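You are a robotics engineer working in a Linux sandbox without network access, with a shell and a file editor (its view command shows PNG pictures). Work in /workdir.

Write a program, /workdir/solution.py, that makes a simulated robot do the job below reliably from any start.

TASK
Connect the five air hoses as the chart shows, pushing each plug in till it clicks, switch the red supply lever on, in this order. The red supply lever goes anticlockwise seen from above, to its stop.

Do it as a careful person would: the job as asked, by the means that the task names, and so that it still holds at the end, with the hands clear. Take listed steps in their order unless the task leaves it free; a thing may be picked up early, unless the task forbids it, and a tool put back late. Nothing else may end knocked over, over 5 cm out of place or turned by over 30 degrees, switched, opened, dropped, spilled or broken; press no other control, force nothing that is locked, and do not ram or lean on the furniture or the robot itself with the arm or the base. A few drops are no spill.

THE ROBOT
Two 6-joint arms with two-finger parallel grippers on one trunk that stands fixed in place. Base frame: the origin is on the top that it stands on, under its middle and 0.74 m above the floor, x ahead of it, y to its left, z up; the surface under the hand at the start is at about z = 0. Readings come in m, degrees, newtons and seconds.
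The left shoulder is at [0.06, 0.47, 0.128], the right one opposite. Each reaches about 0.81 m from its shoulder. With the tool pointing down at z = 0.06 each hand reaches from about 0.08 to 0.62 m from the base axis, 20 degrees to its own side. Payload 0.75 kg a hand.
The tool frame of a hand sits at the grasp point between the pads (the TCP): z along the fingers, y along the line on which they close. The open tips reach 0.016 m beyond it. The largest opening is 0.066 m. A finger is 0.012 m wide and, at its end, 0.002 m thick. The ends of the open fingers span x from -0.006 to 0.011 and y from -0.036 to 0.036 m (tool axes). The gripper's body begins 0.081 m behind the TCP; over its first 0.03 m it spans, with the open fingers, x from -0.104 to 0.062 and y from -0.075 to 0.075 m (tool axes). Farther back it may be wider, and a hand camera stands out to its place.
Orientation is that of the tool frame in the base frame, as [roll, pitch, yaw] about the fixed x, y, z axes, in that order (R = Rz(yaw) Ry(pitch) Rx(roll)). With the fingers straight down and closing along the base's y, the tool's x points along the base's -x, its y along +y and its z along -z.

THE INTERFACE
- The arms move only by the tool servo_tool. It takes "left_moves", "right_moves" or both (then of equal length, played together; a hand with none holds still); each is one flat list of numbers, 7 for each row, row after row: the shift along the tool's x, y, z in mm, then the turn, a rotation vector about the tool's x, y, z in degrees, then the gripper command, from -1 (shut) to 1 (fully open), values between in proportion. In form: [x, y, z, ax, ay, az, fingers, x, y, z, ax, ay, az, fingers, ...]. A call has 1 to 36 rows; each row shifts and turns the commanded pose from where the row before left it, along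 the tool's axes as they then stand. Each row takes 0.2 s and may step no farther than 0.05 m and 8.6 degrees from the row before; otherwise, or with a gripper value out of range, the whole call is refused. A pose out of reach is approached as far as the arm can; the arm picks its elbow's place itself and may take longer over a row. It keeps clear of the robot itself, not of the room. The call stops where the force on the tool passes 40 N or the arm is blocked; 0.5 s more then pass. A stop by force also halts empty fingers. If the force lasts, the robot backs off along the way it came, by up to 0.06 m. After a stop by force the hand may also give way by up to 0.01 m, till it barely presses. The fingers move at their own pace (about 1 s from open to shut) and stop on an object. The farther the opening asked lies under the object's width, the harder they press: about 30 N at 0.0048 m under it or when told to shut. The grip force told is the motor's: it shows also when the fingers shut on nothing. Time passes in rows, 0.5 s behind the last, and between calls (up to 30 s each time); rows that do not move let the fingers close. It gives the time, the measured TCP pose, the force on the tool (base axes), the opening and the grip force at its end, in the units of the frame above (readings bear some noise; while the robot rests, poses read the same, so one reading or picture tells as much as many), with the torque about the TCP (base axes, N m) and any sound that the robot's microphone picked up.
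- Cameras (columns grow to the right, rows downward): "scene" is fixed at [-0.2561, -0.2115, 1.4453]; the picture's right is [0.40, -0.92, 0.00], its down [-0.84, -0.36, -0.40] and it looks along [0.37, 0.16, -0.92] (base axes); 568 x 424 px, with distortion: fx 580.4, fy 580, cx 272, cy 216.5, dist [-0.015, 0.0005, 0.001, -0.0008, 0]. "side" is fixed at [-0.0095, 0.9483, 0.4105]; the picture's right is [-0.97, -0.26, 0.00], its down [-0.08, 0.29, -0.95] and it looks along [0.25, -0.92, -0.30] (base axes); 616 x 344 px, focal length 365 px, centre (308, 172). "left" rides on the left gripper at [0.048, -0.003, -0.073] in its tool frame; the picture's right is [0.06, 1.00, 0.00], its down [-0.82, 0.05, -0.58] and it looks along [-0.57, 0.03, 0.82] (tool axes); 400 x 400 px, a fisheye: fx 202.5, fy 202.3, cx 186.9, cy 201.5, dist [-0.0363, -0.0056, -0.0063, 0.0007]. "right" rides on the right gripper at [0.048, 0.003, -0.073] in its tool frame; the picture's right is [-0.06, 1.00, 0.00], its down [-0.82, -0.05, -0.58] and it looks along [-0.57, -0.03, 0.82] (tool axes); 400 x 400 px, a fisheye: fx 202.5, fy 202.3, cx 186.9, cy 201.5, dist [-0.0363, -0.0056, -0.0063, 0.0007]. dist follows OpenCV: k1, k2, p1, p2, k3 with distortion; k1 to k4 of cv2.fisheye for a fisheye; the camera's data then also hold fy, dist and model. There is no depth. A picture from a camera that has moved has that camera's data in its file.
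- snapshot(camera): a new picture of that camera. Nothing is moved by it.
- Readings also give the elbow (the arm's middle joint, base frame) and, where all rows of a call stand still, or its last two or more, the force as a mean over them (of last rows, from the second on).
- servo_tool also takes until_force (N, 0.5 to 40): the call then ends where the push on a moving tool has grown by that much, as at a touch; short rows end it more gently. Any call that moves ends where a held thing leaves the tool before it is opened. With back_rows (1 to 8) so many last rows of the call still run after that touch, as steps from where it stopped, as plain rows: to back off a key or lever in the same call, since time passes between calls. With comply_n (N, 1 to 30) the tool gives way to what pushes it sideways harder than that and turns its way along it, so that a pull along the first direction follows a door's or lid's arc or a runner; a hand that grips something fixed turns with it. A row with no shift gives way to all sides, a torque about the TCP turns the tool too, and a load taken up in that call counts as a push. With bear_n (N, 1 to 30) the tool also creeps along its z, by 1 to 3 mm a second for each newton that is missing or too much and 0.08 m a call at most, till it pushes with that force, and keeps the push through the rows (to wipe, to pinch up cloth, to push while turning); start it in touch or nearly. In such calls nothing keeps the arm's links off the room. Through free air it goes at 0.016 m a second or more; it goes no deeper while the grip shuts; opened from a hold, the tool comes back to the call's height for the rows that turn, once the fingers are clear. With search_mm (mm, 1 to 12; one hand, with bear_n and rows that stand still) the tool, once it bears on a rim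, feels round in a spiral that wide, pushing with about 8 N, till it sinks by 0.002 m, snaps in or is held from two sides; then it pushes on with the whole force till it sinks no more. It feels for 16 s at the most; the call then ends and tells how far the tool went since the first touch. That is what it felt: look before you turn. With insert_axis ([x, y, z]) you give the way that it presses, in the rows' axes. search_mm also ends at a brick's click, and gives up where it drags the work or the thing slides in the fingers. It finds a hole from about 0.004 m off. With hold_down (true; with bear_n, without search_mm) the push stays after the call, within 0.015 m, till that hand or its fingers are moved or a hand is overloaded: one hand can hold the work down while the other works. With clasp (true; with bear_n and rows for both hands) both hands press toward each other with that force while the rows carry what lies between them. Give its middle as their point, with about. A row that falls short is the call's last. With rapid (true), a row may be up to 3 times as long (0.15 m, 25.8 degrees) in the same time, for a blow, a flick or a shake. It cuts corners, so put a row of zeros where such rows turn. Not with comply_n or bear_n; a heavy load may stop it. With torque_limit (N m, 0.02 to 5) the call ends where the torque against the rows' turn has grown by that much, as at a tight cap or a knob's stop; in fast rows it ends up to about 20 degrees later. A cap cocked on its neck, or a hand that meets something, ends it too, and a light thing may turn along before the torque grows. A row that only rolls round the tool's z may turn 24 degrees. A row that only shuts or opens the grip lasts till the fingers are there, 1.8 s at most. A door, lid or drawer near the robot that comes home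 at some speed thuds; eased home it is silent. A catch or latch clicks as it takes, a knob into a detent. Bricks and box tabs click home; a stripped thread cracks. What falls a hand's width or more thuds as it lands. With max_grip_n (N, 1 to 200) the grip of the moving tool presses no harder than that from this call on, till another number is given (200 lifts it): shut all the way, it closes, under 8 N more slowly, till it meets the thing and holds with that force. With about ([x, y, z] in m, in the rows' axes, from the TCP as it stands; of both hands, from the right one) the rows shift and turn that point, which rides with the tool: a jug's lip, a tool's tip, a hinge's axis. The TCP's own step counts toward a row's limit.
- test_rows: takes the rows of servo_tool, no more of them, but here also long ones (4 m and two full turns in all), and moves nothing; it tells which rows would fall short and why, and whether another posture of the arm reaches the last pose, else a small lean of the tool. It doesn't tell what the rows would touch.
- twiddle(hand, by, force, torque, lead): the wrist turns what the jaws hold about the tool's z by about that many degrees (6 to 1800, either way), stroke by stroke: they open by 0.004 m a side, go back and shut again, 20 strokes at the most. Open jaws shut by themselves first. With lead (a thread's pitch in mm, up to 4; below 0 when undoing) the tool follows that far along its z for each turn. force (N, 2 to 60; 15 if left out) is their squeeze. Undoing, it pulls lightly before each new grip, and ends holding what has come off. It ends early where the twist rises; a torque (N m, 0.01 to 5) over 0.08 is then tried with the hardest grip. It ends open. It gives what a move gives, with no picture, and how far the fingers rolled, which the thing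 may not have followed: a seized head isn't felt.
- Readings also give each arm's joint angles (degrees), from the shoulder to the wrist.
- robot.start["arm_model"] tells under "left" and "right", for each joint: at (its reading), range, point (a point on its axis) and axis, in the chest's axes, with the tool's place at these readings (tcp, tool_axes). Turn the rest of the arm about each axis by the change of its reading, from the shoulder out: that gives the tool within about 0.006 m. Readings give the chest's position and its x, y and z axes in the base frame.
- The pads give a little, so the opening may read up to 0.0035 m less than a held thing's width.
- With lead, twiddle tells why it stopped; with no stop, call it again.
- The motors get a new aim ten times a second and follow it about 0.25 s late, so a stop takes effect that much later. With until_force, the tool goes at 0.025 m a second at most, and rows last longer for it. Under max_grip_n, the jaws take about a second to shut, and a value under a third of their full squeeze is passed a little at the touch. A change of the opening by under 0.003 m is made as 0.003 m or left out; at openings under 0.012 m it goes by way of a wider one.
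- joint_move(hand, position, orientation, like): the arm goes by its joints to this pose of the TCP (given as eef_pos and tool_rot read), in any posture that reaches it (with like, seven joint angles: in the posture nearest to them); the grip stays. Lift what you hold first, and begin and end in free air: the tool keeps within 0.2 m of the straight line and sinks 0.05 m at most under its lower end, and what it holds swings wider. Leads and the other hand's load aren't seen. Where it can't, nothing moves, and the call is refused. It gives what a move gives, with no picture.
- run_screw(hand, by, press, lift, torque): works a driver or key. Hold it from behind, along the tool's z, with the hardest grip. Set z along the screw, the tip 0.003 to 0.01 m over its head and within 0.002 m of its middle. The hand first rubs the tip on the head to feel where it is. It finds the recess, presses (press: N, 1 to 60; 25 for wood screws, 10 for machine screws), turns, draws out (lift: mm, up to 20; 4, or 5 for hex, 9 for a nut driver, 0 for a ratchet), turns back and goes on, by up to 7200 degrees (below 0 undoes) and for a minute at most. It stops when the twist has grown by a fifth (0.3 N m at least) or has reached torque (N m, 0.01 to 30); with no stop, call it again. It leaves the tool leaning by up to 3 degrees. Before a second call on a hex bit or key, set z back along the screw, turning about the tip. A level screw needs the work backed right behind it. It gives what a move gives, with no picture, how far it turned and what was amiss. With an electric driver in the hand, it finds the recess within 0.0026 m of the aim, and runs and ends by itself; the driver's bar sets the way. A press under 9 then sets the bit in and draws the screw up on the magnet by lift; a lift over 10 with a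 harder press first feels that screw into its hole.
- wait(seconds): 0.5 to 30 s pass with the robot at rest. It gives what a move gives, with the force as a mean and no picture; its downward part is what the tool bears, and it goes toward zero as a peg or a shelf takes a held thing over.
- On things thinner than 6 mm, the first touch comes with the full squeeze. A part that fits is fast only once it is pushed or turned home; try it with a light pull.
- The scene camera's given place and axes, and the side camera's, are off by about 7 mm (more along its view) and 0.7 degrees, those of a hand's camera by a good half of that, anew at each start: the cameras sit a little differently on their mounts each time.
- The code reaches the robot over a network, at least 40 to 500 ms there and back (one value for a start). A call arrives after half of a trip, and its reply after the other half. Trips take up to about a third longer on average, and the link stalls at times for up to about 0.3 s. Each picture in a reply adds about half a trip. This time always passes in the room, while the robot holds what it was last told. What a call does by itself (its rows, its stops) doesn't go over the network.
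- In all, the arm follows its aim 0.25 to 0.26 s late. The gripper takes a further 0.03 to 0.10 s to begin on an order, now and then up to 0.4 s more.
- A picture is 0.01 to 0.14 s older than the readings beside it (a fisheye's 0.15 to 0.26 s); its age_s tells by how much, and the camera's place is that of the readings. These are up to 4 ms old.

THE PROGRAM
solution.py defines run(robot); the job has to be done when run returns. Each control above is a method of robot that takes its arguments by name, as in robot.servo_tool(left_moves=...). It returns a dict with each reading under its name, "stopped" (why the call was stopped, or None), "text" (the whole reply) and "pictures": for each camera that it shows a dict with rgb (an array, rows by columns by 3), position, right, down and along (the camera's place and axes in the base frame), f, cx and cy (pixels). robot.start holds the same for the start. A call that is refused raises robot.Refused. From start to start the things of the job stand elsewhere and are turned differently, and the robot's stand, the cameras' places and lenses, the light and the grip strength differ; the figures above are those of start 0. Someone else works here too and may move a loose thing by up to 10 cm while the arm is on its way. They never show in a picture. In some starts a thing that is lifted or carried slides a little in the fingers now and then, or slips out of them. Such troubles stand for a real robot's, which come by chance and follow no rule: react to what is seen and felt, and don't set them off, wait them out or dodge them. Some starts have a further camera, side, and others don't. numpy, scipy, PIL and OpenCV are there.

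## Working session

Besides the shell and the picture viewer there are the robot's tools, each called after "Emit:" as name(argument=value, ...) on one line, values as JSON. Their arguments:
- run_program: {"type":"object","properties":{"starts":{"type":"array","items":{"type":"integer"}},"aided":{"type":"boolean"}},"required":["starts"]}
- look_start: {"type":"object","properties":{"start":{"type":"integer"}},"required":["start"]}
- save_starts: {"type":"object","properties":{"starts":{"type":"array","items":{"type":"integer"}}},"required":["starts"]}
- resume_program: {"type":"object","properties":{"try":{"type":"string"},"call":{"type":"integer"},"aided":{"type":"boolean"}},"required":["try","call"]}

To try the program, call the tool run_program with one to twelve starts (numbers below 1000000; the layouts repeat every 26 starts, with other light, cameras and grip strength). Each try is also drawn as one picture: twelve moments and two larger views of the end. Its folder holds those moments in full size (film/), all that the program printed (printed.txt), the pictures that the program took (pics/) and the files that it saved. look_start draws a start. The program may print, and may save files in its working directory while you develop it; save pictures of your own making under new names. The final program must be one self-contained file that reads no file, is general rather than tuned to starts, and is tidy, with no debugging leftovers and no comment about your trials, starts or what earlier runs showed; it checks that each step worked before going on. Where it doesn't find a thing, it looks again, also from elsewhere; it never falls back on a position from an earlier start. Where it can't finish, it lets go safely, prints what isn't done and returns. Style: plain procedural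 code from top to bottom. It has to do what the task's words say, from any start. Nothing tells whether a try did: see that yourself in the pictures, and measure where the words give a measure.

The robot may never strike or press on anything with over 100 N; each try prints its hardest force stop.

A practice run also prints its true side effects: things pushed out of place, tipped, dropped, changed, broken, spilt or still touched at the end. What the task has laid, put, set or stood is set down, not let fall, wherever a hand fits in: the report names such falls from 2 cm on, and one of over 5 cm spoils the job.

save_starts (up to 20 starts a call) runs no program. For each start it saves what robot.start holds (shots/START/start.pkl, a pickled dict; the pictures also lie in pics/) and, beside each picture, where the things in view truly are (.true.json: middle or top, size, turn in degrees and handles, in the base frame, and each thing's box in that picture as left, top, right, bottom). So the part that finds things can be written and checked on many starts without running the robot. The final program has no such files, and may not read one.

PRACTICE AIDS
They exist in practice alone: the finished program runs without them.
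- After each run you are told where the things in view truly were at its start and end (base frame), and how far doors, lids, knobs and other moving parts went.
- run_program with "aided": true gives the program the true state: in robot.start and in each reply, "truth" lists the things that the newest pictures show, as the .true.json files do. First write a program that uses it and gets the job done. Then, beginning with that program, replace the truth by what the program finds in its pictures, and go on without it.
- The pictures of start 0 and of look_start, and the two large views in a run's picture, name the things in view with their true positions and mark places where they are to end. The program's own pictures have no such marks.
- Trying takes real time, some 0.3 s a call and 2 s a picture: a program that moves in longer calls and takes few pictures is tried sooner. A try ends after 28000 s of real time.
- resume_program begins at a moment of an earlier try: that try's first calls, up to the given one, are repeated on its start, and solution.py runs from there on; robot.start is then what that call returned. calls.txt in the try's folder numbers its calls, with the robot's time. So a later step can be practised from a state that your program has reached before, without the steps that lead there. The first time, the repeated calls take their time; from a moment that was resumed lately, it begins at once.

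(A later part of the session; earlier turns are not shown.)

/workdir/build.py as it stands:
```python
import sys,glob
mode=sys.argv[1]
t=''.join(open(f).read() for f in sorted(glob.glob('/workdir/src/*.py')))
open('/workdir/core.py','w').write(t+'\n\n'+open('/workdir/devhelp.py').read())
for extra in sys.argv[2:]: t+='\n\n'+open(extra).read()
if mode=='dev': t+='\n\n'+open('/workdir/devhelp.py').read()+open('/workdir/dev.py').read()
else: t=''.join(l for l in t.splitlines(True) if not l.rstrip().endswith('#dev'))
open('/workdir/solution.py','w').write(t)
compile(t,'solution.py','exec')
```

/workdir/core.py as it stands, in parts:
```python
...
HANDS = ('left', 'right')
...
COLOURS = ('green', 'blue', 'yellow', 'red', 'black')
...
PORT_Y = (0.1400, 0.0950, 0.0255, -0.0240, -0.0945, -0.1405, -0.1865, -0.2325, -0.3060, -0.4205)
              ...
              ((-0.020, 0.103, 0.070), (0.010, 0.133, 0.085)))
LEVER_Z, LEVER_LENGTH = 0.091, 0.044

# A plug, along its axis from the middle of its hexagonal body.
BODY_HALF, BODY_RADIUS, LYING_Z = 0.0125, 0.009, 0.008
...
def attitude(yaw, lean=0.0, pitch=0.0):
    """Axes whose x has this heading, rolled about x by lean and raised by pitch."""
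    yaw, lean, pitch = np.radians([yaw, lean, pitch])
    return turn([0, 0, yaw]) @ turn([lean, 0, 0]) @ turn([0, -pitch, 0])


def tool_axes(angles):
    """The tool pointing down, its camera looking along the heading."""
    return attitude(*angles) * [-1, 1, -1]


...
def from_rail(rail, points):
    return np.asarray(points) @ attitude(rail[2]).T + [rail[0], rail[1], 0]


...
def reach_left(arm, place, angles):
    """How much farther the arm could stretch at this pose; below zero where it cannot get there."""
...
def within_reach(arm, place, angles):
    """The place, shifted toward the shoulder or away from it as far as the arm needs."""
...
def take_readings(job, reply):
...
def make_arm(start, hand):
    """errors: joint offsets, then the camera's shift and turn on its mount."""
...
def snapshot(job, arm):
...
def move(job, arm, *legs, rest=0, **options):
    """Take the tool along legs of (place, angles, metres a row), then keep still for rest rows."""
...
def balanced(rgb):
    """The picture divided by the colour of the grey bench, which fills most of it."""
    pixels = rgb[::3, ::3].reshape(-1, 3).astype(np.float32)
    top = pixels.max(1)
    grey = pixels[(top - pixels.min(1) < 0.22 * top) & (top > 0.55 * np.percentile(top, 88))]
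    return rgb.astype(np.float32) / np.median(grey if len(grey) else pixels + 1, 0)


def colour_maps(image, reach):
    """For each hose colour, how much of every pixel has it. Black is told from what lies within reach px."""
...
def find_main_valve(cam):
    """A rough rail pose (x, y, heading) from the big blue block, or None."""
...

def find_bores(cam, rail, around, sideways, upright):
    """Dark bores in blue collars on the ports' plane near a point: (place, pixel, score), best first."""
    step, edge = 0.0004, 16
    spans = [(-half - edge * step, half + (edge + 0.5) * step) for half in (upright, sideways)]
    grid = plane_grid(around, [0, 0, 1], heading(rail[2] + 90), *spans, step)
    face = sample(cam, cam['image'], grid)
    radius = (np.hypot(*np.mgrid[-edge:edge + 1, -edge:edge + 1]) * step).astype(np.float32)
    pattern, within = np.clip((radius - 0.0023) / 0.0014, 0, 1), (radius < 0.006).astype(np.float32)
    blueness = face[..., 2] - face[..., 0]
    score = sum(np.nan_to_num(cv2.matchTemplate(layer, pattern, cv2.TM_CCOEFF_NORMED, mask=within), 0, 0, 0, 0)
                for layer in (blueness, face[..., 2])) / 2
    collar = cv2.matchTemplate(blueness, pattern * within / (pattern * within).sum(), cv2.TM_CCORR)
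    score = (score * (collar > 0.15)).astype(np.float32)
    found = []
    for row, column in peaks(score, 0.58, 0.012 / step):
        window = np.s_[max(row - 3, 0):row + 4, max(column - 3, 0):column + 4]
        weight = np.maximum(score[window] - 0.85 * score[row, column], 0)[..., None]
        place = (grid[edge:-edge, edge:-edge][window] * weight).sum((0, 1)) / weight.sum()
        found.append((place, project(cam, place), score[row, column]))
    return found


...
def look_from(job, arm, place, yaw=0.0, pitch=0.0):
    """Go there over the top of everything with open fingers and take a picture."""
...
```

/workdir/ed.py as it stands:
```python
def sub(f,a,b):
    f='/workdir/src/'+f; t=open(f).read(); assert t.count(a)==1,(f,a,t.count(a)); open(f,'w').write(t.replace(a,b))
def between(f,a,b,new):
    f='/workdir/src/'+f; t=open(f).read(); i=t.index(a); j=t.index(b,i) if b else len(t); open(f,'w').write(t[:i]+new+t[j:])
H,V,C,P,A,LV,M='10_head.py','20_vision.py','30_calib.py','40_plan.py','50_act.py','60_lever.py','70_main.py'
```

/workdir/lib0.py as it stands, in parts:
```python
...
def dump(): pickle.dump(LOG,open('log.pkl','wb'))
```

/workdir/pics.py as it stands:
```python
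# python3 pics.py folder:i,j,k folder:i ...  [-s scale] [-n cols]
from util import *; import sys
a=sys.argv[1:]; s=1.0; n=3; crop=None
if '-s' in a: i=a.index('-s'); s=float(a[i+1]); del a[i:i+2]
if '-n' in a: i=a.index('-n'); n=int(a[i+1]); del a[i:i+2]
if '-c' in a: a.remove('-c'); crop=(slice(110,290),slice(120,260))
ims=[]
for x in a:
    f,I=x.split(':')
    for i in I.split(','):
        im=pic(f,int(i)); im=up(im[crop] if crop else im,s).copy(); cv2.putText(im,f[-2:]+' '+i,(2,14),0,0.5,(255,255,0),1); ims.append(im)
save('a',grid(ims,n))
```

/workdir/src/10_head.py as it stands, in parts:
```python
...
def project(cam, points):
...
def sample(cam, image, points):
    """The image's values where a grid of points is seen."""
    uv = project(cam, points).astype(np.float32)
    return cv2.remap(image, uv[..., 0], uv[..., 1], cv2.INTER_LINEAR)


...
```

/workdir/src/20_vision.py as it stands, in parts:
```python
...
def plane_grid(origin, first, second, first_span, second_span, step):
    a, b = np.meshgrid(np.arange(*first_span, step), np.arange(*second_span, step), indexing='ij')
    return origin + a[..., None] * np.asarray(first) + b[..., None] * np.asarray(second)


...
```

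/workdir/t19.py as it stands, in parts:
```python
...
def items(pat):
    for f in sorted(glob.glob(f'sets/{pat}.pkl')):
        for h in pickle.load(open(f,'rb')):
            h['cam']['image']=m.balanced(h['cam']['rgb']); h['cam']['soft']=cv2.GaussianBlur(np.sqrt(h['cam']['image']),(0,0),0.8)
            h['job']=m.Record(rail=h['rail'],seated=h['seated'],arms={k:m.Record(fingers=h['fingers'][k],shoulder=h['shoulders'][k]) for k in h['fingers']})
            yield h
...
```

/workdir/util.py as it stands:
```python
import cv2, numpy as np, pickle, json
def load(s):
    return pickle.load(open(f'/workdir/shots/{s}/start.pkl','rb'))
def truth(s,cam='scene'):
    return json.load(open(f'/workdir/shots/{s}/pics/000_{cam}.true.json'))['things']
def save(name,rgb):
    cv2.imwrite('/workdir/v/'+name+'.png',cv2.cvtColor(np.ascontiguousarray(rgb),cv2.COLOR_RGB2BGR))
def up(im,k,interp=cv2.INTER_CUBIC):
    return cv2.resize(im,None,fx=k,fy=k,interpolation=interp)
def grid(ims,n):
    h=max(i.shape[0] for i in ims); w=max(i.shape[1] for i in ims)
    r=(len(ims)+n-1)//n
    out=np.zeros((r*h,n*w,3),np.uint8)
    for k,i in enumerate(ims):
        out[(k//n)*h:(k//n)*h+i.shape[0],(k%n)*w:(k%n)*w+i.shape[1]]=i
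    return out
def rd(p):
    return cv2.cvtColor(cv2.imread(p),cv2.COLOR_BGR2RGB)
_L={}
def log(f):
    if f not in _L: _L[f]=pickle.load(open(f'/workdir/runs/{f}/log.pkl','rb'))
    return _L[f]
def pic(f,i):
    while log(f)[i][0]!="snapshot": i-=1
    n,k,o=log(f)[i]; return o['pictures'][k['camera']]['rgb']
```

View /workdir/v/a.png

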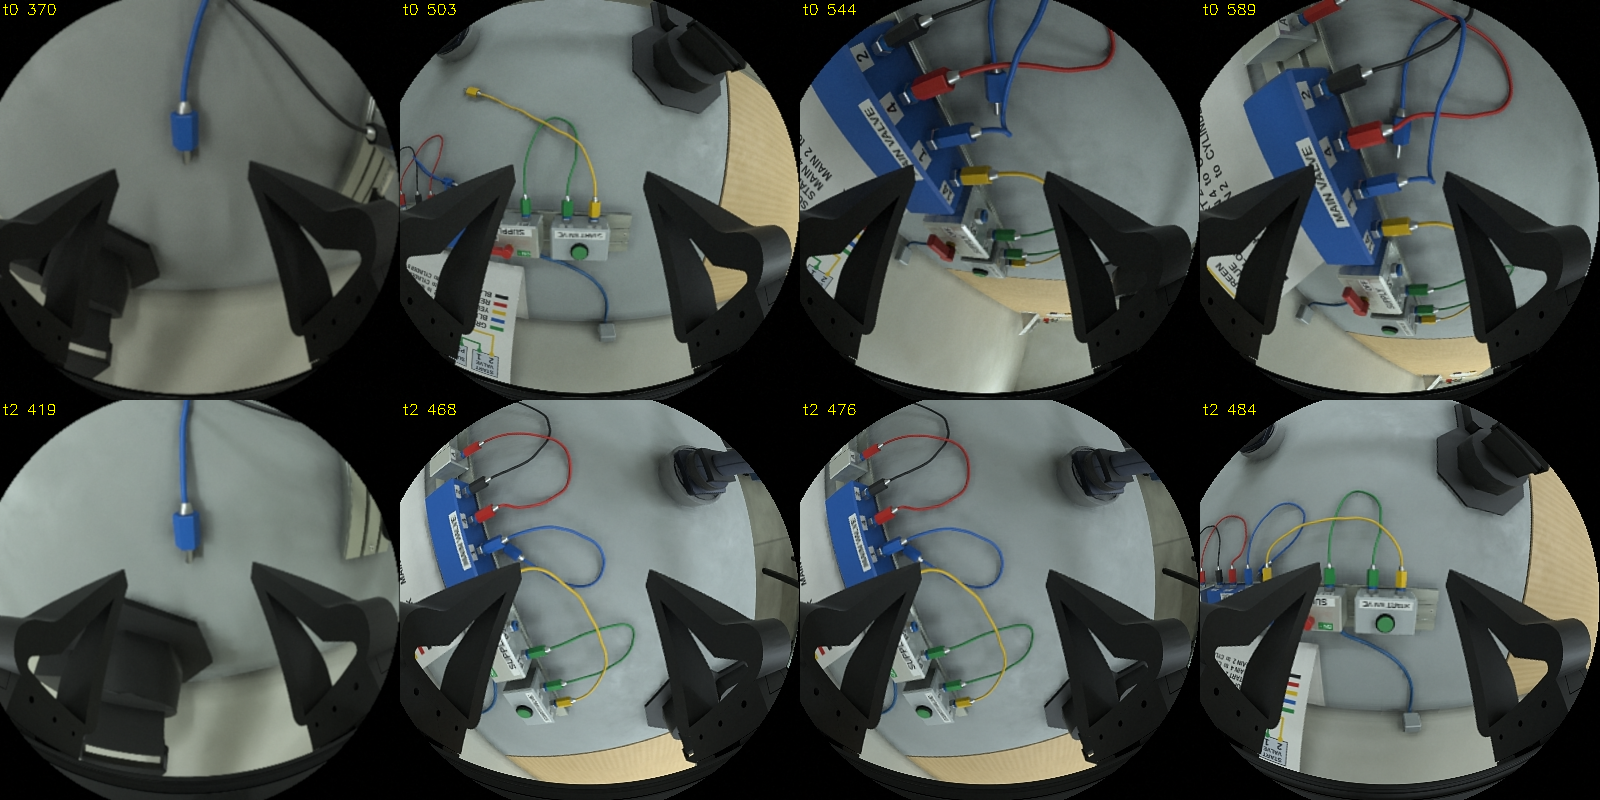

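```bash
cd /workdir && python3 pics.py 016_start1:513,202,234 016_start3:519 016_start7:425,457 016_start12:112,135 -n 4 -s 1; awk '/^291 right blue/,/^506/' runs/016_start1/dev.txt | grep "held\|mouth\|press 5.0 4\|press -3.0\|press -0.5" | head -16| cut -c1-150;  awk '/^695 left/,/^800/' runs/016_start7/dev.txt | grep "held\|mouth\|press 5.0 4\|press -3.0\|press -0.5" | cut -c1-150
```

```text
   held True score 0.40 body 1.00 hose 0.80 [ 4.2  0.2 14.4] [ 0.3 18.5 32.3] TRUTH err [-0.8  1.1  4. ] pitch err 3.8
   mouth [-0.1 -0.  -0.2] [0. 0. 0.]
   press -3.0 0 [-2.1 -0.3 -0.4] [3.2 3.1 8.5] [ -4.8 -11.1  -0.3] 15.0 
   press -0.5 0 [-1.6 -0.3 -0.4] [3.2 3.2 8.6] [ -5.7 -11.   -1.2] 15.0 
   press 5.0 4 [-1.9  1.9 -0.3] [3.1 0.6 9.1] [-10.5 -11.9  -0.2] 15.0 
   held True score 0.39 body 1.00 hose 1.00 [ 4.3  0.2 15.3] [ 0.7 20.4 34. ] TRUTH err [-0.1  1.6  2.6] pitch err 1.6
   mouth [-0.1  0.2 -0.2] [0. 0. 0.]
   press -3.0 0 [-2.3  0.3  0.4] [2.7 3.6 9.3] [ -4.6 -11.8  -0.1] 15.0 
   press -0.5 0 [-1.6  0.8 -0.7] [2.7 3.2 9.7] [ -4.9 -11.6  -0.7] 15.0 
   press 5.0 4 [-1.7  1.7 -0.5] [ 2.7  0.8 10.6] [-9.  -7.3  1. ] 15.0 
   held True score 0.41 body 1.00 hose 1.00 [ 4.1  0.1 17. ] [ 0.4 22.6 35. ] TRUTH err [-0.4  1.4  1. ] pitch err -0.8
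   mouth [-0.2  0.1 -0.3] [ 0.  -0.5  0. ]
   press -3.0 0 [-2.6  0.   0.1] [2.6 3.5 9.9] [ -4.8 -12.4  -1.1] 15.0 
   press -0.5 0 [-1.2 -0.4 -0.8] [ 2.6  3.7 10.3] [ -4.4 -11.9  -0.2] 15.0 
   press 5.0 4 [-0.2  1.8  0.1] [ 2.6  0.9 10.1] [-5.7  0.8  2.9] 15.0 
   held True score 0.42 body 1.00 hose 0.90 [ 3.  -0.  18.1] [ 1.1 13.8 34.7] TRUTH err [ 0.8  2.2 -0. ] pitch err 1.2
   held True score 0.45 body 1.00 hose 1.00 [ 4.1  0.6 11. ] [ 0.9  1.7 -1.9] TRUTH err [0.4 0.7 0.8] pitch err 2.8
   mouth [-0.1  0.9 -0. ] [0. 0. 0.]
   press -3.0 0 [-3.2  0.  -0.4] [ 4.7 -1.9  4.5] [-6.4  3.9 -1.2] 16.9 
   press -0.5 0 [-0.  -0.  -0.1] [ 4.7 -1.9  4.5] [-6.8  3.6 -1.6] 16.9 
   press 5.0 4 [ 0.5  0.1 -1.1] [ 4.7 -1.7  5.4] [-19.3   6.7   5.7] 16.9 
   held True score 0.45 body 1.00 hose 1.00 [ 3.9  0.8 11.2] [ 1.2 -0.5 -1. ] TRUTH err [ 0.   1.3 -0.2] pitch err 2.4
   mouth [-0.2  0.7 -0.1] [0.  0.  0.5]
   press -3.0 0 [-3.5 -0.2  0.1] [ 5.3 -1.1  4.1] [-6.1  4.  -1.1] 16.9 
   press -0.5 0 [-0.8 -0.7 -0.2] [ 5.3 -0.7  4.2] [-7.1  3.  -1.8] 16.9 
   press 5.0 4 [ 1.5  0.4 -0. ] [ 5.3 -0.9  4.5] [-12.6   3.7   4.8] 16.9 
   held True score 0.46 body 1.00 hose 0.90 [ 4.1  0.6 11. ] [ 0.2 -0.8 -2. ] TRUTH err [0.5 0.3 0.4] pitch err 2.5
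   mouth [-0.1  1.1 -0. ] [ 0.  -0.5  1. ]
   press -3.0 0 [-3.  -0.1  0.3] [ 4.5 -0.7  4.4] [-6.7  4.4 -1.3] 16.9 
   press -0.5 0 [-2.1 -0.  -0.6] [ 4.5 -0.7  4.7] [-6.4  3.9 -0.7] 16.9 
   press 5.0 4 [3.5 0.3 0.5] [ 4.5 -0.7  4.1] [-11.4   2.7   2.1] 16.9 
```

View /workdir/v/a.png

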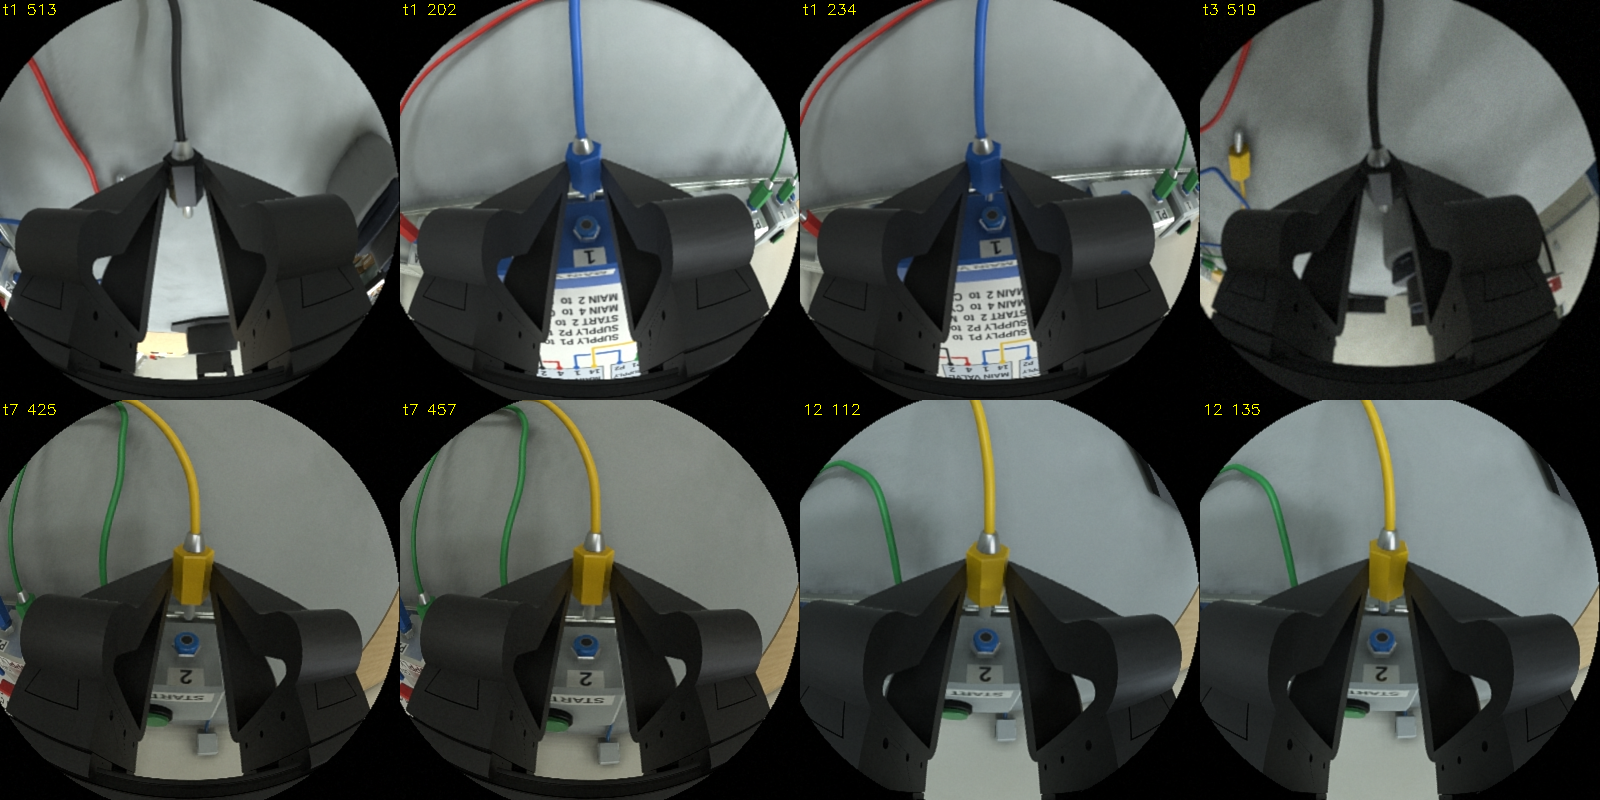

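```bash
cd /workdir && cat pics.py util.py | head -50; python3 - <<'EOF'
from util import *
import cv2, json, pickle, numpy as np
ims=[]
for s in (0,12,3):
    st=pickle.load(open(f'shots/{s}/start.pkl','rb')); im=st['pictures']['scene']['rgb']; print(im.shape)
    T=json.load(open([f for f in __import__('glob').glob(f'shots/{s}/pics/*scene.true.json')][0]))
    T=T if isinstance(T,list) else T.get('things',T)
    print([ (t['name'],t.get('centre'),t.get('size'),t.get('box')) for t in T if 'chart' in t['name'] or 'card' in t['name']], set(t['name'] for t in T) if s==0 else '')
    ims.append(cv2.resize(im[20:260,280:540],None,fx=2,fy=2,interpolation=cv2.INTER_CUBIC))
cv2.imwrite('v/a.png',np.hstack(ims)[...,::-1])
EOF
```

```text
# python3 pics.py folder:i,j,k folder:i ...  [-s scale] [-n cols]
from util import *; import sys
a=sys.argv[1:]; s=1.0; n=3; crop=None
if '-s' in a: i=a.index('-s'); s=float(a[i+1]); del a[i:i+2]
if '-n' in a: i=a.index('-n'); n=int(a[i+1]); del a[i:i+2]
if '-c' in a: a.remove('-c'); crop=(slice(110,290),slice(120,260))
ims=[]
for x in a:
    f,I=x.split(':')
    for i in I.split(','):
        im=pic(f,int(i)); im=up(im[crop] if crop else im,s).copy(); cv2.putText(im,f[-2:]+' '+i,(2,14),0,0.5,(255,255,0),1); ims.append(im)
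save('a',grid(ims,n))
import cv2, numpy as np, pickle, json
def load(s):
    return pickle.load(open(f'/workdir/shots/{s}/start.pkl','rb'))
def truth(s,cam='scene'):
    return json.load(open(f'/workdir/shots/{s}/pics/000_{cam}.true.json'))['things']
def save(name,rgb):
    cv2.imwrite('/workdir/v/'+name+'.png',cv2.cvtColor(np.ascontiguousarray(rgb),cv2.COLOR_RGB2BGR))
def up(im,k,interp=cv2.INTER_CUBIC):
    return cv2.resize(im,None,fx=k,fy=k,interpolation=interp)
def grid(ims,n):
    h=max(i.shape[0] for i in ims); w=max(i.shape[1] for i in ims)
    r=(len(ims)+n-1)//n
    out=np.zeros((r*h,n*w,3),np.uint8)
    for k,i in enumerate(ims):
        out[(k//n)*h:(k//n)*h+i.shape[0],(k%n)*w:(k%n)*w+i.shape[1]]=i
    return out
def rd(p):
    return cv2.cvtColor(cv2.imread(p),cv2.COLOR_BGR2RGB)
_L={}
def log(f):
    if f not in _L: _L[f]=pickle.load(open(f'/workdir/runs/{f}/log.pkl','rb'))
    return _L[f]
def pic(f,i):
    while log(f)[i][0]!="snapshot": i-=1
    n,k,o=log(f)[i]; return o['pictures'][k['camera']]['rgb']
(424, 568, 3)
[] {'yellow air hose', 'yellow hose plug', 'green air hose', 'blue hose plug', 'black air hose', 'red air hose', 'green hose plug', 'red hose plug', 'red supply lever', 'blue air hose', 'black hose plug'}
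(424, 568, 3)
[] 
(424, 568, 3)
[] 
```

View /workdir/v/a.png

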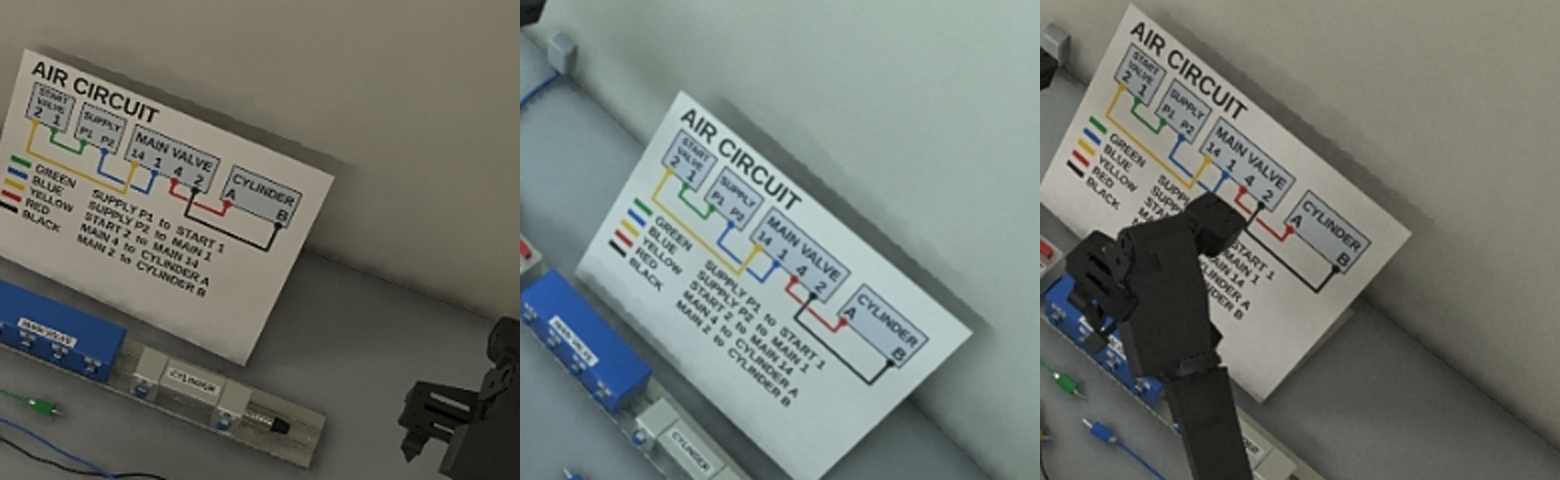

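```bash
cd /workdir && cat > t30.py <<'EOF'
from util import *; from core import *
obs={0:{0:(24,49),1:(335,176),2:(246,366)},12:{0:(161,91),1:(452,333),3:(57,273)},3:{0:(91,3),1:(371,235),2:(223,402)}}
def pivot(s): return np.array([t for t in truth(s) if 'lever' in t['name']][0]['pivot'])*[1,1,0]
def res(p):
    x,y,w,h,lean=p[:5]; upv=np.array([np.sin(lean),0,np.cos(lean)]); out=[]
    for k,(s,o) in enumerate(obs.items()):
        cam=load(s)['pictures']['scene']; b=pivot(s)+[x,y,0.002]
        C=[b+[0,w/2,0]+h*upv,b-[0,w/2,0]+h*upv,b-[0,w/2,0],b+[0,w/2,0]]
        for i,uv in o.items(): out+=list(project(cam,C[i])+p[5+2*k:7+2*k]-(np.array(uv)/2+[280,20]))
    return np.r_[out,p[5:]/8]
r=least_squares(res,np.r_[0.08,-0.15,0.38,0.28,0.6,np.zeros(6)]); print(r.x.round(3),np.degrees(r.x[4]),np.abs(r.fun).max())
x,y,w,h,lean=r.x[:5]; ims=[]
for s in (0,1,2,3,4,6,7,12):
    L=log('016_start%d'%s); cam=[o for n,k,o in L if n=='snapshot' and k['camera']=='scene'][0]['pictures']['scene']
    g=plane_grid(pivot(s)+[x,y,0],[-np.sin(lean),0,-np.cos(lean)],[0,-1,0],(-0.32,0.02),(-0.23,0.23),0.00125)
    ims.append(sample(cam,cam['rgb'],g))
save('a',grid(ims,4))
EOF
python3 t30.py
```

```text
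[  0.063  -0.235   0.415   0.304   0.552   4.695  -4.931  13.56    9.369
 -25.434 -23.133] 31.631979970364217 5.675582611171706
```

View /workdir/v/a.png

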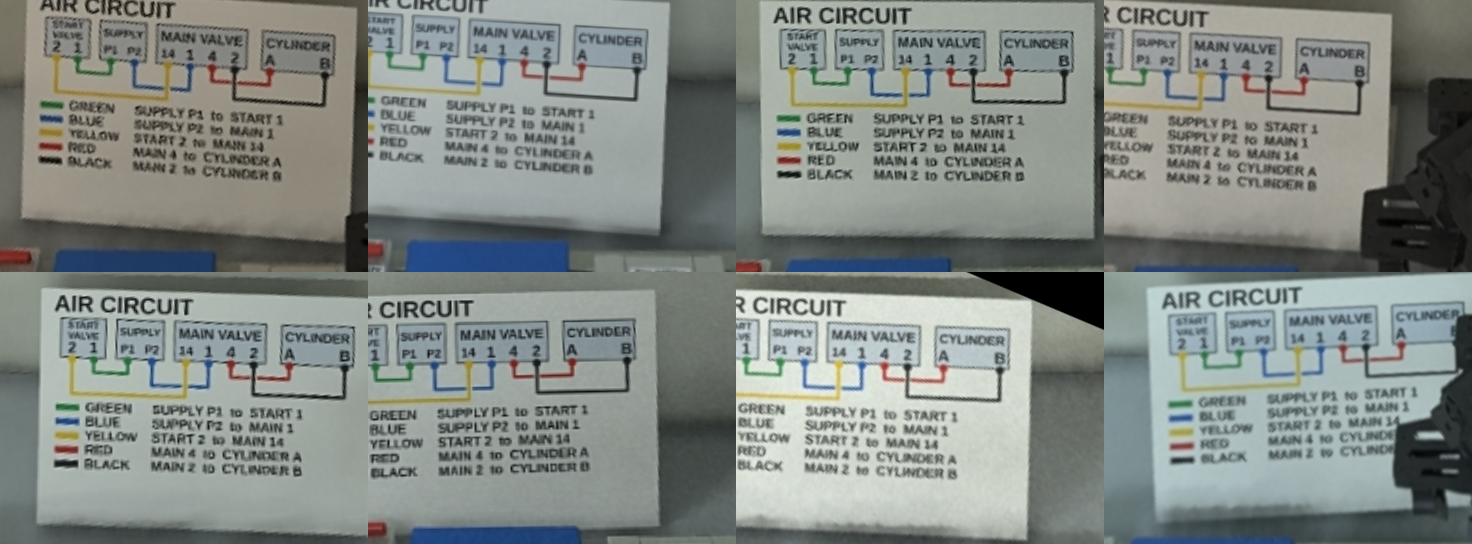

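```bash
cd /workdir && cat > e3.py <<'EOF'
from ed import *
sub(H,"LEVER_Z, LEVER_LENGTH = 0.091, 0.044\n","LEVER_Z, LEVER_LENGTH = 0.091, 0.044\nCHART_FOOT_X, CHART_SLOPE = 0.075, 58\n")
sub(V,"def find_bores(",'''def read_chart(cam, rail):
    """Which two ports each colour joins on the chart, or None where the picture does not tell.

    The chart draws the ports as a row of dots, spaced like those on the rail, with a wire hanging from each.
    """
    step, axes = 0.00125, attitude(rail[2], 0, CHART_SLOPE)
    grid = plane_grid(from_rail(rail, [CHART_FOOT_X, 0, 0]), -axes[:, 0], -axes[:, 1], (-0.36, -0.08), (-0.2, 0.6), step)
    sheet = sample(cam, cam['image'], grid)
    paper = cv2.blur(cv2.morphologyEx(cv2.blur(sheet, (3, 3)), cv2.MORPH_CLOSE, np.ones((15, 15))), (15, 15))
    inks = colour_maps(sheet / (paper + 0.01), 7)
    upright = np.tile(np.float32([-1.5] + [0] * 5 + [1] * 3 + [0] * 5 + [-1.5]), (11, 1)) / 33
    wires = np.array([cv2.dilate(cv2.filter2D(inks[colour], -1, upright), np.ones((3, 3))) for colour in COLOURS])
    wires[-1] = np.minimum(wires[-1], 0.4) - wires[:-1].max(0)
    any_wire, fits = np.sqrt(np.clip(wires.max(0), 0, 1)), []
    for scale, slant in product(np.arange(0.5, 0.72, 0.008), np.arange(-0.12, 0.121, 0.02)):
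        dots = np.round(np.outer(PORT_Y[0] - np.array(PORT_Y), [slant, 1]) * scale / step).astype(int) + [40, 0]
        score = sum(any_wire[row:row + len(grid) - 80, column:column + 310] for row, column in dots)
        fits.append((score.max(), dots + np.unravel_index(score.argmax(), score.shape)))
    rows, columns = max(fits, key=lambda fit: fit[0])[1].T
    seen = wires[:, rows, columns]
    wiring = {colour: tuple(np.flatnonzero(seen.argmax(0) == i).tolist()) for i, colour in enumerate(COLOURS)}
    read_chart.note = (seen.max(0).min(), np.sort(seen, 0)[-2].max(), rows[0], columns[0], columns[-1] - columns[0], rows[-1] - rows[0])  #dev
    return wiring if seen.max(0).min() > 0.08 and all(len(ports) == 2 for ports in wiring.values()) else None


def find_bores(''')
EOF
python3 e3.py; cat > exp7.py <<'EOF'
def run(robot):
    job = Record(robot=robot, arms={hand: make_arm(robot.start, hand) for hand in HANDS}, heard='', rail=None)
    take_readings(job, robot.start); out=[]
    for arm in job.arms.values():
        move(job, arm, (within_reach(arm, np.array([0.2, 0.33 * arm.side, 0.3]), (0, 0, 0)), (0, 0, 0), 0.045))
    out.append(job.robot.snapshot(camera='scene')['pictures']['scene'])
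    arm=job.arms['left']
    for place,pitch in (((0.33,0.05,0.3),25),((0.33,0.05,0.33),50),((0.36,-0.03,0.27),60)):
        out.append({k:v for k,v in look_from(job,arm,np.array(place),0,pitch).items() if k not in ('image','soft')})
    import pickle; pickle.dump(out,open('over.pkl','wb'))
EOF
python3 build.py dev exp7.py; cat > t31.py <<'EOF'
from util import *; from core import *
import time
W={'green': (1, 2), 'blue': (3, 5), 'yellow': (0, 4), 'red': (6, 8), 'black': (7, 9)}
def pivot(s): return np.array([t for t in truth(s%26) if 'lever' in t['name']][0]['pivot'])*[1,1,0]
def test(cam,s):
    cam=dict(cam,image=balanced(cam['rgb'])); r=find_main_valve(cam); w=read_chart(cam,pivot(s))
    return '%s rail %s chart %s %s'%(s,None if r is None else ((r-pivot(s))*[1000,1000,1]).round().astype(int),'none' if w is None else 'ok' if w==W else 'WRONG',np.round(read_chart.note,2).tolist())
if __name__=='__main__':
    t=time.time()
    for s in (0,1,2,3,4,6,7,12):
        L=log('016_start%d'%s); print(test([o for n,k,o in L if n=='snapshot' and k['camera']=='scene'][0]['pictures']['scene'],s))
    print(time.time()-t)
    for s in range(26): print(test(load(s)['pictures']['scene'],s))
EOF
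python3 t31.py; python3 - <<'EOF'
from core import *; from util import *
arm=make_arm(load(0),'left')
for place,pitch in (((0.33,0.05,0.3),25),((0.33,0.05,0.33),50),((0.36,-0.03,0.27),60)): print(reach_left(arm,np.array(place),(0,0,pitch)), (np.array(place)-0.2*tool_axes((0,0,pitch))[:,2]).round(2))
EOF
```

```text
0 rail [  8 -19   0] chart ok [0.4, 0.0, 101.0, 219.0, 267.0, 16.0]
1 rail [21  6  0] chart ok [0.4, 0.0, 95.0, 164.0, 267.0, 16.0]
2 rail [ -2 -18   0] chart ok [0.4, 0.0, 114.0, 218.0, 274.0, 0.0]
3 rail [-1  2  0] chart ok [0.4, 0.0, 111.0, 145.0, 271.0, 16.0]
4 rail [-16  17   0] chart ok [0.4, 0.0, 129.0, 235.0, 274.0, 11.0]
6 rail [-27  -1   0] chart ok [0.4, 0.0, 134.0, 148.0, 278.0, -6.0]
7 rail [-18  -9   0] chart ok [0.4, 0.0, 131.0, 151.0, 278.0, 11.0]
12 rail [3 0 0] chart ok [0.4, 0.0, 126.0, 239.0, 278.0, -11.0]
2.258131265640259
0 rail [  7 -19   0] chart ok [0.4, 0.0, 101.0, 219.0, 267.0, 16.0]
1 rail [21  7  0] chart ok [0.4, 0.0, 95.0, 164.0, 267.0, 16.0]
2 rail [ -2 -18   0] chart ok [0.4, 0.0, 114.0, 218.0, 274.0, 0.0]
3 rail None chart ok [0.4, 0.0, 111.0, 145.0, 271.0, 16.0]
4 rail [-16  17   0] chart ok [0.4, 0.0, 129.0, 235.0, 274.0, 11.0]
5 rail None chart none [0.4, 0.0, 116.0, 176.0, 271.0, 0.0]
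6 rail [-27  -1   0] chart ok [0.4, 0.0, 134.0, 148.0, 278.0, -6.0]
7 rail [-17  -9   0] chart ok [0.4, 0.0, 131.0, 151.0, 278.0, 11.0]
8 rail None chart ok [0.4, 0.0, 125.0, 231.0, 285.0, 0.0]
9 rail [14 -9  0] chart ok [0.4, 0.0, 105.0, 144.0, 274.0, 5.0]
10 rail [1 6 0] chart ok [0.4, 0.0, 128.0, 192.0, 278.0, -6.0]
11 rail [-20  11  -1] chart ok [0.4, 0.0, 132.0, 209.0, 278.0, 11.0]
12 rail [3 0 0] chart ok [0.4, 0.0, 126.0, 239.0, 278.0, -11.0]
13 rail [-14  11   0] chart ok [0.4, 0.0, 140.0, 193.0, 282.0, 0.0]
14 rail None chart ok [0.4, 0.0, 130.0, 180.0, 274.0, 0.0]
15 rail [-6  5  0] chart ok [0.4, 0.0, 113.0, 216.0, 271.0, 5.0]
16 rail [-7 -4  0] chart ok [0.4, 0.0, 115.0, 149.0, 278.0, 0.0]
17 rail [ 7 -5  0] chart ok [0.4, 0.0, 101.0, 191.0, 271.0, 0.0]
18 rail [-37  31   1] chart none [0.0, 0.02, 142.0, 171.0, 264.0, -32.0]
19 rail [-7  7  0] chart none [0.0, 0.0, 125.0, 243.0, 256.0, -15.0]
20 rail None chart ok [0.4, 0.0, 132.0, 188.0, 274.0, -11.0]
21 rail [-6  8  0] chart ok [0.4, 0.0, 123.0, 172.0, 274.0, 0.0]
22 rail [-13  21  -1] chart ok [0.38, 0.02, 177.0, 166.0, 289.0, -6.0]
23 rail [5 7 0] chart ok [0.4, 0.0, 124.0, 208.0, 278.0, -6.0]
24 rail [-25  12   0] chart none [0.35, 0.0, 115.0, 253.0, 282.0, 6.0]
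25 rail [ -1 -12   0] chart ok [0.4, 0.0, 118.0, 232.0, 278.0, 6.0]
-0.0012158873224157318 [0.25 0.05 0.48]
0.031008570250572243 [0.18 0.05 0.46]
0.008289932922266097 [ 0.19 -0.03  0.37]
```

```bash
cd /workdir && sed -i 's/((0.33,0.05,0.3),25)/((0.3,0.08,0.28),25)/; s/((0.36,-0.03,0.27),60)/((0.34,0.0,0.27),60)/' exp7.py && python3 - <<'EOF'
from ed import *
sub(V,"(-0.36, -0.08), (-0.2, 0.6)","(-0.38, -0.04), (-0.2, 0.6)")
EOF
python3 build.py dev exp7.py
```

```text
(no output)
```

Emit:
run_program(starts=[18,19,22,24,12], aided=true)

```text
start 18: the program ran to its end; ended at 11 s after 9 calls; force stops 0; side effects: none; picture: runs/017_start18/film.png
truly, at the start (base frame, m): green air hose middle [0.307, 0.167, 0.003]; green hose plug middle [0.296, 0.35, 0.008], turned 98.0 degrees; green hose plug middle [0.318, -0.016, 0.008], turned 41.0 degrees; blue air hose middle [0.275, -0.361, 0.003]; blue hose plug middle [0.222, -0.186, 0.008], turned -37.0 degrees; blue hose plug middle [0.33, -0.536, 0.008], turned 5.0 degrees; yellow air hose middle [0.174, 0.094, 0.003]; yellow hose plug middle [0.13, 0.269, 0.008], turned 102.0 degrees; yellow hose plug middle [0.208, -0.082, 0.008], turned 129.0 degrees; red air hose middle [0.195, 0.111, 0.005]; red hose plug middle [0.206, 0.291, 0.008], turned 44.0 degrees; red hose plug middle [0.144, -0.064, 0.008], turned 36.0 degrees; black air hose middle [0.276, -0.199, 0.003]; black hose plug middle [0.255, -0.017, 0.008], turned 168.0 degrees; black hose plug middle [0.305, -0.38, 0.008], turned 6.0 degrees; red supply lever middle [0.419, 0.105, 0.09], turned to 0.0 degrees (shut 0.0, open 90.0)
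truly, at the end (base frame, m): green air hose middle [0.307, 0.167, 0.003]; green hose plug middle [0.296, 0.35, 0.008], turned 98.0 degrees; green hose plug middle [0.318, -0.016, 0.008], turned 41.0 degrees; blue air hose middle [0.275, -0.361, 0.003]; blue hose plug middle [0.222, -0.186, 0.008], turned -37.0 degrees; blue hose plug middle [0.33, -0.536, 0.008], turned 5.0 degrees; yellow air hose middle [0.174, 0.094, 0.003]; yellow hose plug middle [0.13, 0.269, 0.008], turned 102.0 degrees; yellow hose plug middle [0.208, -0.082, 0.008], turned 129.0 degrees; red air hose middle [0.195, 0.111, 0.005]; red hose plug middle [0.206, 0.291, 0.008], turned 44.0 degrees; red hose plug middle [0.144, -0.064, 0.008], turned 36.0 degrees; black air hose middle [0.276, -0.199, 0.003]; black hose plug middle [0.255, -0.017, 0.008], turned 168.0 degrees; black hose plug middle [0.305, -0.38, 0.008], turned 6.0 degrees; red supply lever middle [0.419, 0.105, 0.09], turned to 0.0 degrees (shut 0.0, open 90.0)
truly, parts that move: red supply lever turns from 0 (shut) to 90 (open) degrees: 0 at the start, 0 to 0 on the way, 0 at the end
seated 0 notseated 0 stops 0 |    [pic 9 left] | cpu 0 wall 17 calls 10

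start 19: the program ran to its end; ended at 9 s after 9 calls; force stops 0; side effects: none; picture: runs/017_start19/film.png
truly, at the start (base frame, m): green air hose middle [0.312, 0.216, 0.003]; green hose plug middle [0.293, 0.398, 0.008], turned 101.0 degrees; green hose plug middle [0.33, 0.034, 0.008], turned 44.0 degrees; blue air hose middle [0.228, -0.296, 0.005]; blue hose plug middle [0.247, -0.114, 0.008], turned 33.0 degrees; blue hose plug middle [0.231, -0.479, 0.008], turned 180.0 degrees; yellow air hose middle [0.219, 0.309, 0.005]; yellow hose plug middle [0.268, 0.485, 0.008], turned 107.0 degrees; yellow hose plug middle [0.169, 0.134, 0.008], turned 38.0 degrees; red air hose middle [0.223, 0.23, 0.003]; red hose plug middle [0.202, 0.411, 0.008], turned 80.0 degrees; red hose plug middle [0.243, 0.049, 0.008], turned 60.0 degrees; black air hose middle [0.228, -0.238, 0.003]; black hose plug middle [0.174, -0.065, 0.008], turned 108.0 degrees; black hose plug middle [0.276, -0.413, 0.008], turned 80.0 degrees; red supply lever middle [0.419, 0.155, 0.09], turned to 0.0 degrees (shut 0.0, open 90.0)
truly, at the end (base frame, m): green air hose middle [0.312, 0.216, 0.003]; green hose plug middle [0.293, 0.398, 0.008], turned 101.0 degrees; green hose plug middle [0.33, 0.034, 0.008], turned 44.0 degrees; blue air hose middle [0.228, -0.296, 0.005]; blue hose plug middle [0.247, -0.114, 0.008], turned 33.0 degrees; blue hose plug middle [0.231, -0.479, 0.008], turned 180.0 degrees; yellow air hose middle [0.219, 0.309, 0.005]; yellow hose plug middle [0.268, 0.485, 0.008], turned 107.0 degrees; yellow hose plug middle [0.169, 0.134, 0.008], turned 38.0 degrees; red air hose middle [0.223, 0.23, 0.003]; red hose plug middle [0.202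, 0.411, 0.008], turned 80.0 degrees; red hose plug middle [0.243, 0.049, 0.008], turned 60.0 degrees; black air hose middle [0.228, -0.238, 0.003]; black hose plug middle [0.174, -0.065, 0.008], turned 108.0 degrees; black hose plug middle [0.276, -0.413, 0.008], turned 80.0 degrees; red supply lever middle [0.419, 0.155, 0.09], turned to 0.0 degrees (shut 0.0, open 90.0)
truly, parts that move: red supply lever turns from 0 (shut) to 90 (open) degrees: 0 at the start, 0 to 0 on the way, 0 at the end
seated 0 notseated 0 stops 0 |    [pic 9 left] | cpu 0 wall 15 calls 10

start 22: the program ran to its end; ended at 13 s after 9 calls; force stops 0; side effects: none; picture: runs/017_start22/film.png
truly, at the start (base frame, m): green air hose middle [0.318, 0.248, 0.003]; green hose plug middle [0.307, 0.431, 0.008], turned 105.0 degrees; green hose plug middle [0.33, 0.066, 0.008], turned 42.0 degrees; blue air hose middle [0.161, -0.233, 0.003]; blue hose plug middle [0.121, -0.054, 0.008], turned 80.0 degrees; blue hose plug middle [0.201, -0.411, 0.008], turned 50.0 degrees; yellow air hose middle [0.216, 0.197, 0.004]; yellow hose plug middle [0.158, 0.371, 0.008], turned 148.0 degrees; yellow hose plug middle [0.275, 0.024, 0.008], turned 109.0 degrees; red air hose middle [0.272, 0.171, 0.003]; red hose plug middle [0.329, 0.345, 0.008], turned 71.0 degrees; red hose plug middle [0.215, -0.003, 0.008], turned -9.0 degrees; black air hose middle [0.305, -0.217, 0.003]; black hose plug middle [0.34, -0.037, 0.008], turned 84.0 degrees; black hose plug middle [0.27, -0.396, 0.008], turned 27.0 degrees; red supply lever middle [0.419, 0.155, 0.09], turned to 0.0 degrees (shut 0.0, open 90.0)
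truly, at the end (base frame, m): green air hose middle [0.318, 0.248, 0.003]; green hose plug middle [0.307, 0.431, 0.008], turned 105.0 degrees; green hose plug middle [0.33, 0.066, 0.008], turned 42.0 degrees; blue air hose middle [0.161, -0.233, 0.003]; blue hose plug middle [0.121, -0.054, 0.008], turned 80.0 degrees; blue hose plug middle [0.201, -0.411, 0.008], turned 50.0 degrees; yellow air hose middle [0.216, 0.197, 0.004]; yellow hose plug middle [0.158, 0.371, 0.008], turned 148.0 degrees; yellow hose plug middle [0.275, 0.024, 0.008], turned 109.0 degrees; red air hose middle [0.272, 0.171, 0.003]; red hose plug middle [0.329, 0.345, 0.008], turned 71.0 degrees; red hose plug middle [0.215, -0.003, 0.008], turned -9.0 degrees; black air hose middle [0.305, -0.217, 0.003]; black hose plug middle [0.34, -0.037, 0.008], turned 84.0 degrees; black hose plug middle [0.27, -0.396, 0.008], turned 27.0 degrees; red supply lever middle [0.419, 0.155, 0.09], turned to 0.0 degrees (shut 0.0, open 90.0)
truly, parts that move: red supply lever turns from 0 (shut) to 90 (open) degrees: 0 at the start, 0 to 0 on the way, 0 at the end
seated 0 notseated 0 stops 0 |    [pic 9 left] | cpu 0 wall 18 calls 10

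start 24: the program ran to its end; ended at 10 s after 9 calls; force stops 0; side effects: none; picture: runs/017_start24/film.png
truly, at the start (base frame, m): green air hose middle [0.263, 0.155, 0.003]; green hose plug middle [0.257, 0.338, 0.008], turned 98.0 degrees; green hose plug middle [0.269, -0.028, 0.008], turned 39.0 degrees; blue air hose middle [0.068, -0.105, 0.003]; blue hose plug middle [0.095, 0.076, 0.008], turned 58.0 degrees; blue hose plug middle [0.041, -0.286, 0.008], turned 28.0 degrees; yellow air hose middle [0.19, 0.145, 0.004]; yellow hose plug middle [0.21, 0.327, 0.008], turned 84.0 degrees; yellow hose plug middle [0.175, -0.037, 0.008], turned -14.0 degrees; red air hose middle [0.202, 0.282, 0.003]; red hose plug middle [0.208, 0.465, 0.008], turned -135.0 degrees; red hose plug middle [0.197, 0.1, 0.008], turned -8.0 degrees; black air hose middle [0.249, -0.223, 0.003]; black hose plug middle [0.23, -0.041, 0.008], turned 101.0 degrees; black hose plug middle [0.267, -0.405, 0.008], turned 43.0 degrees; red supply lever middle [0.369, 0.155, 0.09], turned to 0.0 degrees (shut 0.0, open 90.0)
truly, at the end (base frame, m): green air hose middle [0.263, 0.155, 0.003]; green hose plug middle [0.257, 0.338, 0.008], turned 98.0 degrees; green hose plug middle [0.269, -0.028, 0.008], turned 39.0 degrees; blue air hose middle [0.068, -0.105, 0.003]; blue hose plug middle [0.095, 0.076, 0.008], turned 58.0 degrees; blue hose plug middle [0.041, -0.286, 0.008], turned 28.0 degrees; yellow air hose middle [0.19, 0.145, 0.004]; yellow hose plug middle [0.21, 0.327, 0.008], turned 84.0 degrees; yellow hose plug middle [0.175, -0.037, 0.008], turned -14.0 degrees; red air hose middle [0.202, 0.282, 0.003]; red hose plug middle [0.208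, 0.465, 0.008], turned -135.0 degrees; red hose plug middle [0.197, 0.1, 0.008], turned -8.0 degrees; black air hose middle [0.249, -0.223, 0.003]; black hose plug middle [0.23, -0.041, 0.008], turned 101.0 degrees; black hose plug middle [0.267, -0.405, 0.008], turned 43.0 degrees; red supply lever middle [0.369, 0.155, 0.09], turned to 0.0 degrees (shut 0.0, open 90.0)
truly, parts that move: red supply lever turns from 0 (shut) to 90 (open) degrees: 0 at the start, 0 to 0 on the way, 0 at the end
seated 0 notseated 0 stops 0 |    [pic 9 left] | cpu 0 wall 14 calls 10

start 12: the program ran to its end; ended at 10 s after 9 calls; force stops 0; side effects: none; picture: runs/017_start12/film.png
truly, at the start (base frame, m): green air hose middle [0.218, 0.233, 0.003]; green hose plug middle [0.235, 0.415, 0.008], turned 90.0 degrees; green hose plug middle [0.201, 0.051, 0.008], turned 32.0 degrees; blue air hose middle [0.184, -0.305, 0.003]; blue hose plug middle [0.185, -0.122, 0.008], turned 67.0 degrees; blue hose plug middle [0.183, -0.488, 0.008], turned 37.0 degrees; yellow air hose middle [0.2, 0.346, 0.003]; yellow hose plug middle [0.236, 0.525, 0.008], turned 35.0 degrees; yellow hose plug middle [0.163, 0.166, 0.008], turned 49.0 degrees; red air hose middle [0.041, 0.133, 0.003]; red hose plug middle [0.011, 0.313, 0.008], turned 69.0 degrees; red hose plug middle [0.07, -0.048, 0.008], turned 54.0 degrees; black air hose middle [0.125, -0.172, 0.003]; black hose plug middle [0.126, 0.011, 0.008], turned 95.0 degrees; black hose plug middle [0.124, -0.355, 0.008], turned 37.0 degrees; red supply lever middle [0.319, 0.155, 0.09], turned to 0.0 degrees (shut 0.0, open 90.0)
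truly, at the end (base frame, m): green air hose middle [0.218, 0.233, 0.003]; green hose plug middle [0.201, 0.051, 0.008], turned 32.0 degrees; blue air hose middle [0.184, -0.305, 0.003]; blue hose plug middle [0.185, -0.122, 0.008], turned 67.0 degrees; blue hose plug middle [0.183, -0.488, 0.008], turned 37.0 degrees; yellow air hose middle [0.2, 0.346, 0.003]; yellow hose plug middle [0.236, 0.525, 0.008], turned 35.0 degrees; yellow hose plug middle [0.163, 0.166, 0.008], turned 49.0 degrees; red air hose middle [0.041, 0.133, 0.003]; red hose plug middle [0.011, 0.313, 0.008], turned 69.0 degrees; red hose plug middle [0.07, -0.048, 0.008], turned 54.0 degrees; black air hose middle [0.125, -0.172, 0.003]; black hose plug middle [0.126, 0.011, 0.008], turned 95.0 degrees; black hose plug middle [0.124, -0.355, 0.008], turned 37.0 degrees; red supply lever middle [0.319, 0.155, 0.09], turned to 0.0 degrees (shut 0.0, open 90.0); circuit chart middle [0.485, -0.106, 0.133], turned -87.0 degrees
truly, parts that move: red supply lever turns from 0 (shut) to 90 (open) degrees: 0 at the start, 0 to 0 on the way, 0 at the end
seated 0 notseated 0 stops 0 |    [pic 9 left] | cpu 0 wall 16 calls 10
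```

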